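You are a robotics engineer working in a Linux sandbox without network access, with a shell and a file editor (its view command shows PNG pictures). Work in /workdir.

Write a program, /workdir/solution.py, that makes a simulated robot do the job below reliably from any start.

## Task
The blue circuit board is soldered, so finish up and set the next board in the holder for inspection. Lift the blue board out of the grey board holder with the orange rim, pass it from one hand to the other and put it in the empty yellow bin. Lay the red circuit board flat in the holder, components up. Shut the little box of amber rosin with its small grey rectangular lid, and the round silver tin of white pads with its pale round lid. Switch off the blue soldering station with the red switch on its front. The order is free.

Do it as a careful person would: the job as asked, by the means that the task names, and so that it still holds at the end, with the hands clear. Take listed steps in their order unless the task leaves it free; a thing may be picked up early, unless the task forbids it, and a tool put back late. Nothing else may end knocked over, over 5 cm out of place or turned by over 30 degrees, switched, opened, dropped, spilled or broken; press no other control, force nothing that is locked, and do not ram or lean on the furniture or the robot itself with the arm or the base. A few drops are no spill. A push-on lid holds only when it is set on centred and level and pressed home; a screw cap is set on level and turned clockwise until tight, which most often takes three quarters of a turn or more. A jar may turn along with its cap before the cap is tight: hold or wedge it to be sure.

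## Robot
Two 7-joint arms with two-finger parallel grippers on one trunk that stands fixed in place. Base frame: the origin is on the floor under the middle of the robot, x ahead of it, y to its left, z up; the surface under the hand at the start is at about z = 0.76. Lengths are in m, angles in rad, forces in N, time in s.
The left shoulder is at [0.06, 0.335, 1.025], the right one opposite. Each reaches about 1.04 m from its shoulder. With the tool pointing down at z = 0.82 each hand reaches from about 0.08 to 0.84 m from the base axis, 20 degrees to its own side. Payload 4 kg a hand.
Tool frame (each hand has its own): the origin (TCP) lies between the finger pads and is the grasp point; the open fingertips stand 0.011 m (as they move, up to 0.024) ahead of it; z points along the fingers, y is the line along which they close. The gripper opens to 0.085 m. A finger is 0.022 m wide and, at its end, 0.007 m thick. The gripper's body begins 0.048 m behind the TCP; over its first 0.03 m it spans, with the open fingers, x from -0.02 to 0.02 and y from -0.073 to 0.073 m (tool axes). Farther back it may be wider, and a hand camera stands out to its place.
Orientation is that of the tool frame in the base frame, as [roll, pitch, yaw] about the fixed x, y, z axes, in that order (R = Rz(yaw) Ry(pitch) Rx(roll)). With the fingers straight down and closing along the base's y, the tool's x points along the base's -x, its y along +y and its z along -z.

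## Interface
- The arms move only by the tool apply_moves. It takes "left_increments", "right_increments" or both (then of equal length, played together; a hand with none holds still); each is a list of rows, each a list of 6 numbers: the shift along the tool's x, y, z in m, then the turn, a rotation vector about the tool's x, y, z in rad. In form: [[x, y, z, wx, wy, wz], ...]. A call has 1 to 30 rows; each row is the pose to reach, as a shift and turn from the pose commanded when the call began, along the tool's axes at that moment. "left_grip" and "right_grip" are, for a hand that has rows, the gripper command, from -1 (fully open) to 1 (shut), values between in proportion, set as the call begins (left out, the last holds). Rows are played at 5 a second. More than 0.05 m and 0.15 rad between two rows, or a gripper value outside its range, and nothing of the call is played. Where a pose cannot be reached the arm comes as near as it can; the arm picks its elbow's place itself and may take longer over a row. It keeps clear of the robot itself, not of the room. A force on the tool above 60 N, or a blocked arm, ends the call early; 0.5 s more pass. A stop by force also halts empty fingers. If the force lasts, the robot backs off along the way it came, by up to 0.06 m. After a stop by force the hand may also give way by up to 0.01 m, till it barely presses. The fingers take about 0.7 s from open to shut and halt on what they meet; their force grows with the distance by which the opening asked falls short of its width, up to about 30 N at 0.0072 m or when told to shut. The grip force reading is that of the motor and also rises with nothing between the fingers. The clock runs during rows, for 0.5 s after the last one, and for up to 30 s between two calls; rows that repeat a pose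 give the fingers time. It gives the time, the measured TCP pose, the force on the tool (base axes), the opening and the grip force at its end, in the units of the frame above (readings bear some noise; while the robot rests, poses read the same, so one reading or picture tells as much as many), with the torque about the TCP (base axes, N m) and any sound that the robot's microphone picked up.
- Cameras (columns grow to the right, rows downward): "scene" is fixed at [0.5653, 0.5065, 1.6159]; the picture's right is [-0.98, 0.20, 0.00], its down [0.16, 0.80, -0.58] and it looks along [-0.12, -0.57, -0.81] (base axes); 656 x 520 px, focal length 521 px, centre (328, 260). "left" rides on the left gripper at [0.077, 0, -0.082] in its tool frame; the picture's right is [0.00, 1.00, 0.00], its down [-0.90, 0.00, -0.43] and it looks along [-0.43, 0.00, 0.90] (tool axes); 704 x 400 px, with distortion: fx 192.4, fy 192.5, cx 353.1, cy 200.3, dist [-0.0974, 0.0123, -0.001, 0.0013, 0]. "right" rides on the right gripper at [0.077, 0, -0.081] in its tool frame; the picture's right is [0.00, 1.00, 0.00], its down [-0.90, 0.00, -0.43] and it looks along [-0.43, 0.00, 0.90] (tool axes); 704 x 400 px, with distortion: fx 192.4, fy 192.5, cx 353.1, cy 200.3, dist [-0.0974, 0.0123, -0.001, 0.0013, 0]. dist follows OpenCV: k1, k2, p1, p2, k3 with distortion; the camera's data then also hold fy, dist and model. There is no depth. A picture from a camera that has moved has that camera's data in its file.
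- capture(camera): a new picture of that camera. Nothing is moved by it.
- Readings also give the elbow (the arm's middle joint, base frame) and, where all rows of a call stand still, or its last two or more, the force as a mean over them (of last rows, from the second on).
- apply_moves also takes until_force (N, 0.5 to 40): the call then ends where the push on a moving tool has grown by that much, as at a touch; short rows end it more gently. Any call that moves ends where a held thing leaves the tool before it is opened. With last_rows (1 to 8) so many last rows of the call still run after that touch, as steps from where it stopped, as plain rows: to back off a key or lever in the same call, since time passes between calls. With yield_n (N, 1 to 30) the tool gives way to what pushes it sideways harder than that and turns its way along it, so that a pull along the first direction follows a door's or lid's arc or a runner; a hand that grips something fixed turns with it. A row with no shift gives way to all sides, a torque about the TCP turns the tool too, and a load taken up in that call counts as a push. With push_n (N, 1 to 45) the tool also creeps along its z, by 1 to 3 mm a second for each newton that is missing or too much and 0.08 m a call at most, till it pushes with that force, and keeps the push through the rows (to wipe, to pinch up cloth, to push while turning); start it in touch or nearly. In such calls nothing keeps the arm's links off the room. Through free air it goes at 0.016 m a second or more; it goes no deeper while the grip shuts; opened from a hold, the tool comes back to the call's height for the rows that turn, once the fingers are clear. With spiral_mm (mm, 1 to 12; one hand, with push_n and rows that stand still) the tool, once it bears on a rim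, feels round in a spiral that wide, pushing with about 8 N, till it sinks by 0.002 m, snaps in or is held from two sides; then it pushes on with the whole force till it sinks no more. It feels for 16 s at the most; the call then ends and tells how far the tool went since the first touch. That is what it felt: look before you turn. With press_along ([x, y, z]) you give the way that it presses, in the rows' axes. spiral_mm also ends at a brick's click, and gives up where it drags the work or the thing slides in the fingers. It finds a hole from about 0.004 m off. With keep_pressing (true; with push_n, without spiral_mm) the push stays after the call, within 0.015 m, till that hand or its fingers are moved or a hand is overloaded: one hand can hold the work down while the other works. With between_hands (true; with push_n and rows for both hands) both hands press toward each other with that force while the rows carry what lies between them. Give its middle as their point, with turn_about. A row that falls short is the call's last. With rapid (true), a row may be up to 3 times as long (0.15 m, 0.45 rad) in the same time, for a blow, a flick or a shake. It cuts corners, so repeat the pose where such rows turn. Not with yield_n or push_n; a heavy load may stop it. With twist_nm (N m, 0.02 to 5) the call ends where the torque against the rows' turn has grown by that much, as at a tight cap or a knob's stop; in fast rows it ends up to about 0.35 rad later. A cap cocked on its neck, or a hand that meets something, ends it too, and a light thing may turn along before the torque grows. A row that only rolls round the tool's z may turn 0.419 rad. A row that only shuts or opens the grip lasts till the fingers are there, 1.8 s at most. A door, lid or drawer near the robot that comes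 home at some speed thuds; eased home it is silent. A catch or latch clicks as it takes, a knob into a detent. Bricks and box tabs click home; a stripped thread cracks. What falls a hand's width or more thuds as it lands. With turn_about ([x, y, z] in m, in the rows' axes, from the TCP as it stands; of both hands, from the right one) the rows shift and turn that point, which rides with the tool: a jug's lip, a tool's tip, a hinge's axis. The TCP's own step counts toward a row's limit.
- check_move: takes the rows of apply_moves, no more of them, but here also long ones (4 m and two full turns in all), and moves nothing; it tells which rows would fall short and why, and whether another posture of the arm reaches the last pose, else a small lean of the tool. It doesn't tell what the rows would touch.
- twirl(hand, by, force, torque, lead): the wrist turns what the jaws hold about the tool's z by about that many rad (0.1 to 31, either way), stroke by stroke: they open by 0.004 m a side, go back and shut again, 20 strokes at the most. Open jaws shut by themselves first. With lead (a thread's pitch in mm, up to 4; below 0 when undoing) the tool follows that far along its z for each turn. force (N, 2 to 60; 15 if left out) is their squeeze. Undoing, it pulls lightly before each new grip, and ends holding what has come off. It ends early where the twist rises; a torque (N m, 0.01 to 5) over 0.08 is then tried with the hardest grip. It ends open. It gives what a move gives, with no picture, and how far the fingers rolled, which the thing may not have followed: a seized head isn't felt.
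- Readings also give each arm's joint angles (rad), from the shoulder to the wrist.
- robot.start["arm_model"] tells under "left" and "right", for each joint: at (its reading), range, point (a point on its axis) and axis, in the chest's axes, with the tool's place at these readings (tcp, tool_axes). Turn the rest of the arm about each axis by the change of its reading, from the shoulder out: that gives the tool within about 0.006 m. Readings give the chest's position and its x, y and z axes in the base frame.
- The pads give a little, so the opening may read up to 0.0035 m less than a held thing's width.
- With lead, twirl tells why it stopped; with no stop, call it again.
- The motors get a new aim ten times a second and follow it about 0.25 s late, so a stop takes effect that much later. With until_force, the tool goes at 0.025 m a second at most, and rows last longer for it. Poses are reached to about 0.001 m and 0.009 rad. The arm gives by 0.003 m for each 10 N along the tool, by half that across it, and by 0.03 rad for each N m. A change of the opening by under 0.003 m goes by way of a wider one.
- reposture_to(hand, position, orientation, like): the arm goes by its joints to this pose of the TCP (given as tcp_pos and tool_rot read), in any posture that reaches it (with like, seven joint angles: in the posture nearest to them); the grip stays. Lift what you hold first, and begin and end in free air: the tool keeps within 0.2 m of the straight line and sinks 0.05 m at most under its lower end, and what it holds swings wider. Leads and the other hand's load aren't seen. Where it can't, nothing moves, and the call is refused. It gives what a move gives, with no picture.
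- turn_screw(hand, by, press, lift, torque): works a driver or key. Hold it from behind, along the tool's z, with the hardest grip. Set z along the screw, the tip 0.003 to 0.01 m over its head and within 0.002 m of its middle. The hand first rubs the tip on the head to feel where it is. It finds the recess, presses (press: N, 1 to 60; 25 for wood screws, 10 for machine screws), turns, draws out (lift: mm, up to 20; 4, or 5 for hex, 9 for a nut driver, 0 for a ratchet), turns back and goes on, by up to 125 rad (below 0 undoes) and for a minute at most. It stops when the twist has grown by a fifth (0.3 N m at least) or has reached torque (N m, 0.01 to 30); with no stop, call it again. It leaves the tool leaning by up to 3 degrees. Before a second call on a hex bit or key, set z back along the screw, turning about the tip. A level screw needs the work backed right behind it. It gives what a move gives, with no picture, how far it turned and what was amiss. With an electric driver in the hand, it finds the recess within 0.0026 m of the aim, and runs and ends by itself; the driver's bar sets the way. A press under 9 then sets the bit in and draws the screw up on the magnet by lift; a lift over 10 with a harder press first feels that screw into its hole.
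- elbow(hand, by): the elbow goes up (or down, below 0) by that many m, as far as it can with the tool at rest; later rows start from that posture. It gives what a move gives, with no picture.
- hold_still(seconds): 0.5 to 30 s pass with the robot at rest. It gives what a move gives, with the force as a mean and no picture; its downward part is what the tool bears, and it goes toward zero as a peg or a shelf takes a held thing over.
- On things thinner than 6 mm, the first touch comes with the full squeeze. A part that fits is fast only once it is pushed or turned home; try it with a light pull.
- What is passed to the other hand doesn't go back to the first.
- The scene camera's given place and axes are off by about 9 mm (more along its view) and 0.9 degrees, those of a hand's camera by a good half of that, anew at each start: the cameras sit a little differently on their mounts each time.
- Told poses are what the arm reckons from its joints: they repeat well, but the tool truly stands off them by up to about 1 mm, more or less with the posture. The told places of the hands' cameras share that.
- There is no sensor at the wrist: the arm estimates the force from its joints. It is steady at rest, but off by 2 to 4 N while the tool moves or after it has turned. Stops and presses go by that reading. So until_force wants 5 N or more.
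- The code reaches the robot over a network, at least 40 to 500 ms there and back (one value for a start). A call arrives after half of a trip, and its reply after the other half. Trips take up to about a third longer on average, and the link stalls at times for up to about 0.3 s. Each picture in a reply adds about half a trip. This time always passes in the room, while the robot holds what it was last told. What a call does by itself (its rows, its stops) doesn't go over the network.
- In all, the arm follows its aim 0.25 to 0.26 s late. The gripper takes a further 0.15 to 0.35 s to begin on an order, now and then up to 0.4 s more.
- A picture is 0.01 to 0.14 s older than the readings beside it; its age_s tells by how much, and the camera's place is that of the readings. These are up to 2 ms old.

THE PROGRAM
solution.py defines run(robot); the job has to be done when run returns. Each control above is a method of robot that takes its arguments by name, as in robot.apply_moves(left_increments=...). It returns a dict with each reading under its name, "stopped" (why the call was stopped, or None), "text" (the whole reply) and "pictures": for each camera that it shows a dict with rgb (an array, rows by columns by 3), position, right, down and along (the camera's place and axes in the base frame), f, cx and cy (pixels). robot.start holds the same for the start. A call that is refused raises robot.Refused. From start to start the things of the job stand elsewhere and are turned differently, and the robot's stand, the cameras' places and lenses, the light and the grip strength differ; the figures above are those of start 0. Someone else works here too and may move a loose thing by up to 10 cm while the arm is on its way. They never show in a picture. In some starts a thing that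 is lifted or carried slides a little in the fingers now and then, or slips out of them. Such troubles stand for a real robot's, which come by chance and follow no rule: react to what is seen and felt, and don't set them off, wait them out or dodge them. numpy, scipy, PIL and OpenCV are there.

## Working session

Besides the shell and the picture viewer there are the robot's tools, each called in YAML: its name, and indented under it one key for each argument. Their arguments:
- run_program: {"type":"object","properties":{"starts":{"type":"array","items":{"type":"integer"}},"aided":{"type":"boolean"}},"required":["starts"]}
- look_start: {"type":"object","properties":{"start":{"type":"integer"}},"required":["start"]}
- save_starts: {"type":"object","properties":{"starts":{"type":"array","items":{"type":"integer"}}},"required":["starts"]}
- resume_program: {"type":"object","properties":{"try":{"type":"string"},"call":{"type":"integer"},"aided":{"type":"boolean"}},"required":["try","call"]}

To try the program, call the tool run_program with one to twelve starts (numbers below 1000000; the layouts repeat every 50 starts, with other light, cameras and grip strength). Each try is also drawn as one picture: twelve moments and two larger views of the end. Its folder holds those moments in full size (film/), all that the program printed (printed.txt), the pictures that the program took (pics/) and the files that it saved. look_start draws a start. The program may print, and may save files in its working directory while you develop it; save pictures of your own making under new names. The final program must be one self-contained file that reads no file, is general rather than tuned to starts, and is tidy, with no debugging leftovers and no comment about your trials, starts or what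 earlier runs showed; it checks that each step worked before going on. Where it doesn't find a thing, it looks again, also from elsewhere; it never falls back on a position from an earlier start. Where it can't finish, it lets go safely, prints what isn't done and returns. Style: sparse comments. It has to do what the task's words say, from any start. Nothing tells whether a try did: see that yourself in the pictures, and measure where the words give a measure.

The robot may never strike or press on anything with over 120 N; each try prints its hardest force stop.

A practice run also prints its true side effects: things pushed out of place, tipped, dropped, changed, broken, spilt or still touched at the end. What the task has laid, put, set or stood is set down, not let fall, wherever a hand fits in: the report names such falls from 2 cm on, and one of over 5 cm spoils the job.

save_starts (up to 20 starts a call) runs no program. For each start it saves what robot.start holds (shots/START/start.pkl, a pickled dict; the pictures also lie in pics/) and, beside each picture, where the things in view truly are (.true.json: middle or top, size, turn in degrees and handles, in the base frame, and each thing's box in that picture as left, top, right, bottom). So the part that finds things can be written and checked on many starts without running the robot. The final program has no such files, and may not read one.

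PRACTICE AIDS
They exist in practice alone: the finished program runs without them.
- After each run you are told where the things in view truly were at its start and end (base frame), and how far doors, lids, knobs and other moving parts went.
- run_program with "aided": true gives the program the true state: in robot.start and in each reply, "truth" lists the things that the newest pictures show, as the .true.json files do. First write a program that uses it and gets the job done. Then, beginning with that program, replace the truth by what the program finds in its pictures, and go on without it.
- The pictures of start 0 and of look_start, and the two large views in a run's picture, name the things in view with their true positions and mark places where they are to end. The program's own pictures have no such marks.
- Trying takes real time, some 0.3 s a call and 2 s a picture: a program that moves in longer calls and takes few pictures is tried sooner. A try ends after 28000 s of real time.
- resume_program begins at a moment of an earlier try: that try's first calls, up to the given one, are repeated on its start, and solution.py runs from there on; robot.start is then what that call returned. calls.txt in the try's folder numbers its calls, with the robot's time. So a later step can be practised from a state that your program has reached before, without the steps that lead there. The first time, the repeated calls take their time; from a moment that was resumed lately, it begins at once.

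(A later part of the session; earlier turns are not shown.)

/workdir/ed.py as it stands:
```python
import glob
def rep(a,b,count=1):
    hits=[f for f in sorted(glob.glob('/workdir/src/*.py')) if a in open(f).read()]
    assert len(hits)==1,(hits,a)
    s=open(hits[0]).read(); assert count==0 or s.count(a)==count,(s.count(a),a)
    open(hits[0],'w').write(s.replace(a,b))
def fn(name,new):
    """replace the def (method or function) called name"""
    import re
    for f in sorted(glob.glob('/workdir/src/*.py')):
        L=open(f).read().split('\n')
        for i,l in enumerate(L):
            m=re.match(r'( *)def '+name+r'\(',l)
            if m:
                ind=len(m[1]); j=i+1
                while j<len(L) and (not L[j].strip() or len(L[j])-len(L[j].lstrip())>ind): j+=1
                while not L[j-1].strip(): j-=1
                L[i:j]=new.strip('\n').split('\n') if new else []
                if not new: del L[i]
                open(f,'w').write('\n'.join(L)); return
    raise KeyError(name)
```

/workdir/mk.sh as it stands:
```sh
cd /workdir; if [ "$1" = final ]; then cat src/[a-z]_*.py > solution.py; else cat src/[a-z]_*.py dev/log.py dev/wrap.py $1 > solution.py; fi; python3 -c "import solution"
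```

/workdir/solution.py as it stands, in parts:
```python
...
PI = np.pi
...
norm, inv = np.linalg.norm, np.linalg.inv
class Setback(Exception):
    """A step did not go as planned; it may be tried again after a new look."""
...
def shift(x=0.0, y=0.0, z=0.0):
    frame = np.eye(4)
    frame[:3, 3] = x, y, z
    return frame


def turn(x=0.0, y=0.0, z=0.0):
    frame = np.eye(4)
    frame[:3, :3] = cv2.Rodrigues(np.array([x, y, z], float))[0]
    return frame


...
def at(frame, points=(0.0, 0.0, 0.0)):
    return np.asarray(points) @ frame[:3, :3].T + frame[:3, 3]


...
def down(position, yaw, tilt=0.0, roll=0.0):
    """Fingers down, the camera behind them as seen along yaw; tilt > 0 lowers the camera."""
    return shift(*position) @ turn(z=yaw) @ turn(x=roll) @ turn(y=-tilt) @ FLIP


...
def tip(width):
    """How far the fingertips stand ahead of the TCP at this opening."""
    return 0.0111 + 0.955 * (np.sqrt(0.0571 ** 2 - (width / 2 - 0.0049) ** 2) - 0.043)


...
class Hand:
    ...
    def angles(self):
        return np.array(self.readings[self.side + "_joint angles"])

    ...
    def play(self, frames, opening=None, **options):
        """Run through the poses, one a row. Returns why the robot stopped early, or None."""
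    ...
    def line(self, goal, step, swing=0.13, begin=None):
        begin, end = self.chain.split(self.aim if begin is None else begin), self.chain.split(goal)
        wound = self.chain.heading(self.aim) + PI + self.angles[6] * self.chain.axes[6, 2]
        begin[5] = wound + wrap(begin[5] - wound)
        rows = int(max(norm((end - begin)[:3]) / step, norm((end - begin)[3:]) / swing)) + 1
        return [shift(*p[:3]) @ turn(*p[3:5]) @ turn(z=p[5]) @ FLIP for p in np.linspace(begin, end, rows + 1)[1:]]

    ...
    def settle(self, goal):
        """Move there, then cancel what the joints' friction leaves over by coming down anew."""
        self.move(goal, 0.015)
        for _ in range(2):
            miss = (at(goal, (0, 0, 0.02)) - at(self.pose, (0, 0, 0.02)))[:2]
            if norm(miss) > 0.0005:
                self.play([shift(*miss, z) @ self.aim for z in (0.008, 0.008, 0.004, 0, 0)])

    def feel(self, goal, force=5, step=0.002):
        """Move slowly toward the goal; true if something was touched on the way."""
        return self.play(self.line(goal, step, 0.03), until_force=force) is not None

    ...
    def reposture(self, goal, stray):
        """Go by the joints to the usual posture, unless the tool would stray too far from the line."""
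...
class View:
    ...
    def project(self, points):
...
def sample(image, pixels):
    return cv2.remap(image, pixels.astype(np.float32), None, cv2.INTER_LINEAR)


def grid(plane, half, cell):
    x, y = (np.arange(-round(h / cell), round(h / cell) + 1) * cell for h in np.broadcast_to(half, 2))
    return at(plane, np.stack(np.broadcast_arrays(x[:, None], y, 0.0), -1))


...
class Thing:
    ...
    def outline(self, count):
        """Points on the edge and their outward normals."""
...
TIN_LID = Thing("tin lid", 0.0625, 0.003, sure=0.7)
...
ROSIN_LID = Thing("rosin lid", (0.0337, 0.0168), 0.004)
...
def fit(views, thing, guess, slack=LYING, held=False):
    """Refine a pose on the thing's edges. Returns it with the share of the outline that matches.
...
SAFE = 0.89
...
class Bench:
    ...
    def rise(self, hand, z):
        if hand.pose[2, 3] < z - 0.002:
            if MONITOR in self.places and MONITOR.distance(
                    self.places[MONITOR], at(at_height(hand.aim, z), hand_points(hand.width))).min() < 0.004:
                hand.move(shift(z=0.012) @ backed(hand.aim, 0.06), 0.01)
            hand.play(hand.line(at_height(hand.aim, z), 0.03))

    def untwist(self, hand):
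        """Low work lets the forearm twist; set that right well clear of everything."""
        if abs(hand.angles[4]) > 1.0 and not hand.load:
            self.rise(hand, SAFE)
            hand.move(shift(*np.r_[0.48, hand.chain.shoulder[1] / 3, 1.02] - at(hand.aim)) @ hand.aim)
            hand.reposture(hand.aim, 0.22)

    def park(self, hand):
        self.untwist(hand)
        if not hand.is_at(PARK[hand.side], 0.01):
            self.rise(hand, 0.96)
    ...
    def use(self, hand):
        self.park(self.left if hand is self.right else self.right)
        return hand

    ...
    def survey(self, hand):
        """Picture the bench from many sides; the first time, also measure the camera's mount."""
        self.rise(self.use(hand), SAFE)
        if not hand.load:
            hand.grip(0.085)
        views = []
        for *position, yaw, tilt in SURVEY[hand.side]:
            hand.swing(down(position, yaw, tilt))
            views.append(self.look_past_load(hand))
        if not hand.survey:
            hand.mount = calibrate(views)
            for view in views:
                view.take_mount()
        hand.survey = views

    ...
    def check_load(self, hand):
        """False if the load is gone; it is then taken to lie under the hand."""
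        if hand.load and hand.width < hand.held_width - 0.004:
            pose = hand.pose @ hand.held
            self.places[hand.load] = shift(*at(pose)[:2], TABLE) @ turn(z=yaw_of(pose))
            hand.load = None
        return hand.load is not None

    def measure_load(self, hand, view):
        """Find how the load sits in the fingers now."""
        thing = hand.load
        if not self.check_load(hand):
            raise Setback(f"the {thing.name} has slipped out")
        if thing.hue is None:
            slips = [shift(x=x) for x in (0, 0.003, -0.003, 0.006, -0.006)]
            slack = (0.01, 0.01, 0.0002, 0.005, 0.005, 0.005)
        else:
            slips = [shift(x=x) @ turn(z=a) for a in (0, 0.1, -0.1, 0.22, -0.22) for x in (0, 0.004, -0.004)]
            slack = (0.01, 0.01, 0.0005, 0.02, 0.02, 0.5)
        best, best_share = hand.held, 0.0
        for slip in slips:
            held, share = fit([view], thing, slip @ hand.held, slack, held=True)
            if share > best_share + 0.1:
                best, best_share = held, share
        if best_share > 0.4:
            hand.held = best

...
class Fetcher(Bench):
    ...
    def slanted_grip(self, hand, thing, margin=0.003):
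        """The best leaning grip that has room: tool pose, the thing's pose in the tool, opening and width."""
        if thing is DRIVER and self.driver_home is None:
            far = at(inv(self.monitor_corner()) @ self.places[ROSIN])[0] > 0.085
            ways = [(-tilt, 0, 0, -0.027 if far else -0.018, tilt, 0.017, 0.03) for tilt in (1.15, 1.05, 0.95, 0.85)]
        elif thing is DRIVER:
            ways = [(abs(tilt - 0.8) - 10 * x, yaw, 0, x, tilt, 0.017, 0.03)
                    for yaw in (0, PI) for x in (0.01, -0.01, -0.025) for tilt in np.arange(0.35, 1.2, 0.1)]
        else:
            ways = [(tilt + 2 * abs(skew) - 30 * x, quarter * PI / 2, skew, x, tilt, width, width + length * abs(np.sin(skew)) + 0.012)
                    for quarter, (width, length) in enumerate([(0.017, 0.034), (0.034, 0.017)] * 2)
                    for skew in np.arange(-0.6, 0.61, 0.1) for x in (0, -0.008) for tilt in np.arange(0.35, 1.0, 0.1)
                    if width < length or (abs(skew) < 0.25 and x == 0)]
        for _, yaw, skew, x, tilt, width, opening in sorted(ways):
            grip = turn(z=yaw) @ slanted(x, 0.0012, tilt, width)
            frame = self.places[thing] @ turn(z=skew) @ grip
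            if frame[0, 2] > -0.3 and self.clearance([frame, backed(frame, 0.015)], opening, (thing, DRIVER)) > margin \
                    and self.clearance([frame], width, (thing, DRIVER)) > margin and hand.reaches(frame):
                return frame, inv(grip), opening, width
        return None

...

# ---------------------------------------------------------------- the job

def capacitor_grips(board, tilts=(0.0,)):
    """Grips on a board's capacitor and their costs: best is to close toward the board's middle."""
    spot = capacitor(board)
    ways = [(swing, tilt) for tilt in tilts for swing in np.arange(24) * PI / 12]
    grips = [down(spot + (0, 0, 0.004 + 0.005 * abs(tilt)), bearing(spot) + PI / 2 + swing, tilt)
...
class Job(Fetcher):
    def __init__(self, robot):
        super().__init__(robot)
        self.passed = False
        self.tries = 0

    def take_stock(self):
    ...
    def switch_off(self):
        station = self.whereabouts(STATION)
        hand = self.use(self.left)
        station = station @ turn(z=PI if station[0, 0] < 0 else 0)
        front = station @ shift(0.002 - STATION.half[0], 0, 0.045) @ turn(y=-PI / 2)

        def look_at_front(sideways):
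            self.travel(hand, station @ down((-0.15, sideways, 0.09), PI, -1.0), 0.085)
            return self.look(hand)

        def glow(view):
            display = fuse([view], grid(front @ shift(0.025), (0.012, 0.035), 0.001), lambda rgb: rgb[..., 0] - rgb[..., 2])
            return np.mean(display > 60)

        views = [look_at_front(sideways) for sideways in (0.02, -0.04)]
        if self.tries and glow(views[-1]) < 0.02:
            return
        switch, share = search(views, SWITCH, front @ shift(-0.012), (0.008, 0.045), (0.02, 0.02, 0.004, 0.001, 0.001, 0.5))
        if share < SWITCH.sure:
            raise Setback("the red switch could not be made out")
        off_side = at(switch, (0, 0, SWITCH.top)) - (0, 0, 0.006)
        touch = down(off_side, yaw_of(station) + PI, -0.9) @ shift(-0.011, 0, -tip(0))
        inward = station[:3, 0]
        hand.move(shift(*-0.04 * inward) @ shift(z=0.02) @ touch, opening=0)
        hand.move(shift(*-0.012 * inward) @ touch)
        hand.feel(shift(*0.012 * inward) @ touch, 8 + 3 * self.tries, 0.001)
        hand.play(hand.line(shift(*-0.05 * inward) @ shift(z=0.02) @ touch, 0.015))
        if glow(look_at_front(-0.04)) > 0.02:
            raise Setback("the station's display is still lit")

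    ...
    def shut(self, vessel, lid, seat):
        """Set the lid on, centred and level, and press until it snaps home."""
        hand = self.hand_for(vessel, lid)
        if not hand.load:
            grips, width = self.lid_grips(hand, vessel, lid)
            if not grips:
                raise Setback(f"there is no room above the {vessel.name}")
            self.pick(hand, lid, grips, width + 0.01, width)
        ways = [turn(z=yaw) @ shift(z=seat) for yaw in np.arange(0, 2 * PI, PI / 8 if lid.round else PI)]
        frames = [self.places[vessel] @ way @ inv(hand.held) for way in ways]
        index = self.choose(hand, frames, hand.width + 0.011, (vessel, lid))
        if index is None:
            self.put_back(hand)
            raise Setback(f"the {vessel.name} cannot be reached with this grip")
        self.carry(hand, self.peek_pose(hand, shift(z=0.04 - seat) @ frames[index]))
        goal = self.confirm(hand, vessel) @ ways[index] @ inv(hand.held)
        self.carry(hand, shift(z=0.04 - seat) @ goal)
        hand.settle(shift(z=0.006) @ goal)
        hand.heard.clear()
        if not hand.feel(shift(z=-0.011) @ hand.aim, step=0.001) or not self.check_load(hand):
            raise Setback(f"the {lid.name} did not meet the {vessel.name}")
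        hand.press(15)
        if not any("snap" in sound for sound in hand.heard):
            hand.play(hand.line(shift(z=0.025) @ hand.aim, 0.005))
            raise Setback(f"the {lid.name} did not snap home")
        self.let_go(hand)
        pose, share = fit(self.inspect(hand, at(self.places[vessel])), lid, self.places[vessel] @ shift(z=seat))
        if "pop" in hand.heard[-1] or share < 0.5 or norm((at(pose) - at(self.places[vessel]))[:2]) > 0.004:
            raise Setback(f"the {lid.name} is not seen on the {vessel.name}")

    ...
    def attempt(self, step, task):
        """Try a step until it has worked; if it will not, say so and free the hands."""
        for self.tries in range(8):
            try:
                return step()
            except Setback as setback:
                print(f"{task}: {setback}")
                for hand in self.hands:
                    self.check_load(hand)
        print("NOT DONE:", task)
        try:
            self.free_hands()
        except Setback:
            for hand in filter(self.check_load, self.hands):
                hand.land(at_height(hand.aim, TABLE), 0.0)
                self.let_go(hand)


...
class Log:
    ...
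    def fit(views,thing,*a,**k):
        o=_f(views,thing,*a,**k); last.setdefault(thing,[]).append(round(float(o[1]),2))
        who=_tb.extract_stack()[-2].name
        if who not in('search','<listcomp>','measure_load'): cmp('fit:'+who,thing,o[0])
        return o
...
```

```bash
cd /workdir && python3 - <<'E'
from ed import *
fn('slid','''
def lid_in_fingers(view, lid, held):
    """A held lid's pose as this camera sees it: midway between the fingers, and where its ends show best.

    In the hand's shade the lid may be paler or darker than what lies behind it.
    """
    shade = np.log(view.rgb + 8)
    fingers = grid(view.tool @ shift(0.011, 0, tip(view.width) - 0.012) @ turn(y=PI / 2), (0.01, view.width / 2 + 0.013), 0.00025)
    edges = abs(ndimage.gaussian_filter1d(sample(shade, view.project(fingers)).mean((0, 2)), 2, order=1)) ** 0.5
    mirrored = np.convolve(edges - edges.mean(), edges - edges.mean())[len(edges) - 25:len(edges) + 24]
    held = shift(y=(mirrored.argmax() - 24) * 0.000125 - held[1, 3]) @ held
    points, normals = lid.outline(64)
    near, far = (side * normals @ held[0, :3] > 0.7 for side in (1, -1))
    ends = [[points[end] + (0, 0, z) + gap * normals[end] for gap in (-0.0007, 0.0007)]
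            for end, z in ((far, lid.top), (near, lid.top), (near, 0))]

    def contrast(x):
        pairs = [sample(shade, view.project(at(view.tool @ shift(x) @ held, end))) for end in ends]
        steps = [norm(np.median(inner - outer, axis=0)) for inner, outer in pairs]
        return np.log1p(np.array(steps) / 0.06) @ (2, 1, 1) - 60 * abs(x)
    return shift(max(np.arange(-40, 41) * 0.00025, key=contrast)) @ held
''')
fn('measure_load','''
    def measure_load(self, hand, view):
        """Find how the load sits in the fingers now."""
        thing = hand.load
        if not self.check_load(hand):
            raise Setback(f"the {thing.name} has slipped out")
        if thing in (TIN_LID, ROSIN_LID):
            hand.held = lid_in_fingers(view, thing, hand.held)
            return
        best, best_share = hand.held, 0.0
        for angle, x in itertools.product((0, 0.1, -0.1, 0.22, -0.22), (0, 0.004, -0.004)):
            held, share = fit([view], thing, shift(x) @ turn(z=angle) @ hand.held, (0.01, 0.01, 0.0005, 0.02, 0.02, 0.5), held=True)
            if share > best_share + 0.1:
                best, best_share = held, share
        if best_share > 0.4:
            hand.held = best
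''')
fn('untwist','''
    def untwist(self, hand):
        """Low work lets the arm twist; set that right well clear of everything."""
        if abs(hand.angles[[2, 4]]).max() > 1.0 and not hand.load:
            self.rise(hand, SAFE)
            clear = np.r_[0.48, hand.chain.shoulder[1] / 2, 1.02]
            hand.play([shift(*way) @ hand.aim for way in np.linspace(0, clear - at(hand.aim), 15)])
            if not hand.reposture(hand.aim, 0.22):
                hand.reposture(down(clear, PI), 0.3)
''')
rep('''        self.rise(self.use(hand), SAFE)
        if not hand.load:''','''        self.untwist(self.use(hand))
        self.rise(hand, SAFE)
        if not hand.load:''')
rep("for x in (0.01, -0.01, -0.025) for tilt","for x in (0.01, -0.01, -0.025, -0.034) for tilt")
rep('''        hand.settle(shift(z=0.006) @ goal)
        hand.heard.clear()''','''        hand.settle(shift(z=0.006) @ goal @ shift(*LID_OFFSETS[self.misses % len(LID_OFFSETS)]))
        hand.heard.clear()''')
rep('''            hand.play(hand.line(shift(z=0.025) @ hand.aim, 0.005))
''','''            self.misses += 1
            hand.play(hand.line(shift(z=0.025) @ hand.aim, 0.005))
''')
rep('''        self.tries = 0
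''','''        self.tries = self.misses = 0
''')
rep('''        for self.tries in range(8):''','''        self.misses = 0
        for self.tries in range(12):''')
rep('''# ---------------------------------------------------------------- the job

''','''# ---------------------------------------------------------------- the job

LID_OFFSETS = np.array([(0, 0), (0, 0), (1, 0), (-1, 0), (0, 1), (0, -1)]) * 0.0015


''')
rep("hand.feel(shift(*0.012 * inward) @ touch, 8 + 3 * self.tries, 0.001)","hand.feel(shift(*0.012 * inward) @ touch, min(8 + 3 * self.tries, 14), 0.001)")
E
sh mk.sh; grep -c . solution.py; awk '/switch_off/' runs/014_start1/log.txt | sed -E 's/.* q //' | cut -c1-40 | tr '\n' '|'
```

```text
1277
0.6 0.3 0.3 1.9 0.0 0.7 -1.2|0.8 0.4 0.5 2.0 -0.0 0.3 -1.0|1.0 0.6 0.7 2.1 0.1 -0.1 -0.9|1.1 0.8 0.8 2.1 -0.0 -0.4 -0.7|1.0 0.9 0.8 2.1 -0.1 -0.5 -0.7|80 PIC left look<look_at_front<switch_of|1.1 0.8 0.8 2.1 -0.0 -0.4 -0.7|1.2 0.9 0.9 2.0 -0.1 -0.3 -0.8|1.2 1.0 0.9 2.0 -0.1 -0.4 -0.8|84 PIC left look<look_at_front<switch_of|1.1 1.0 0.8 1.9 -0.0 -0.3 -0.8|1.0 1.0 0.7 1.8 -0.0 -0.3 -0.8|1.0 1.0 0.7 1.7 0.0 -0.2 -0.8 heard: cli|1.1 1.0 0.8 1.9 -0.0 -0.3 -0.8|1.1 0.8 0.8 1.9 0.0 -0.2 -0.7|1.2 0.9 0.9 2.0 -0.0 -0.3 -0.8|1.2 1.0 0.9 2.0 -0.1 -0.4 -0.8|92 PIC left look<look_at_front<switch_of|
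```

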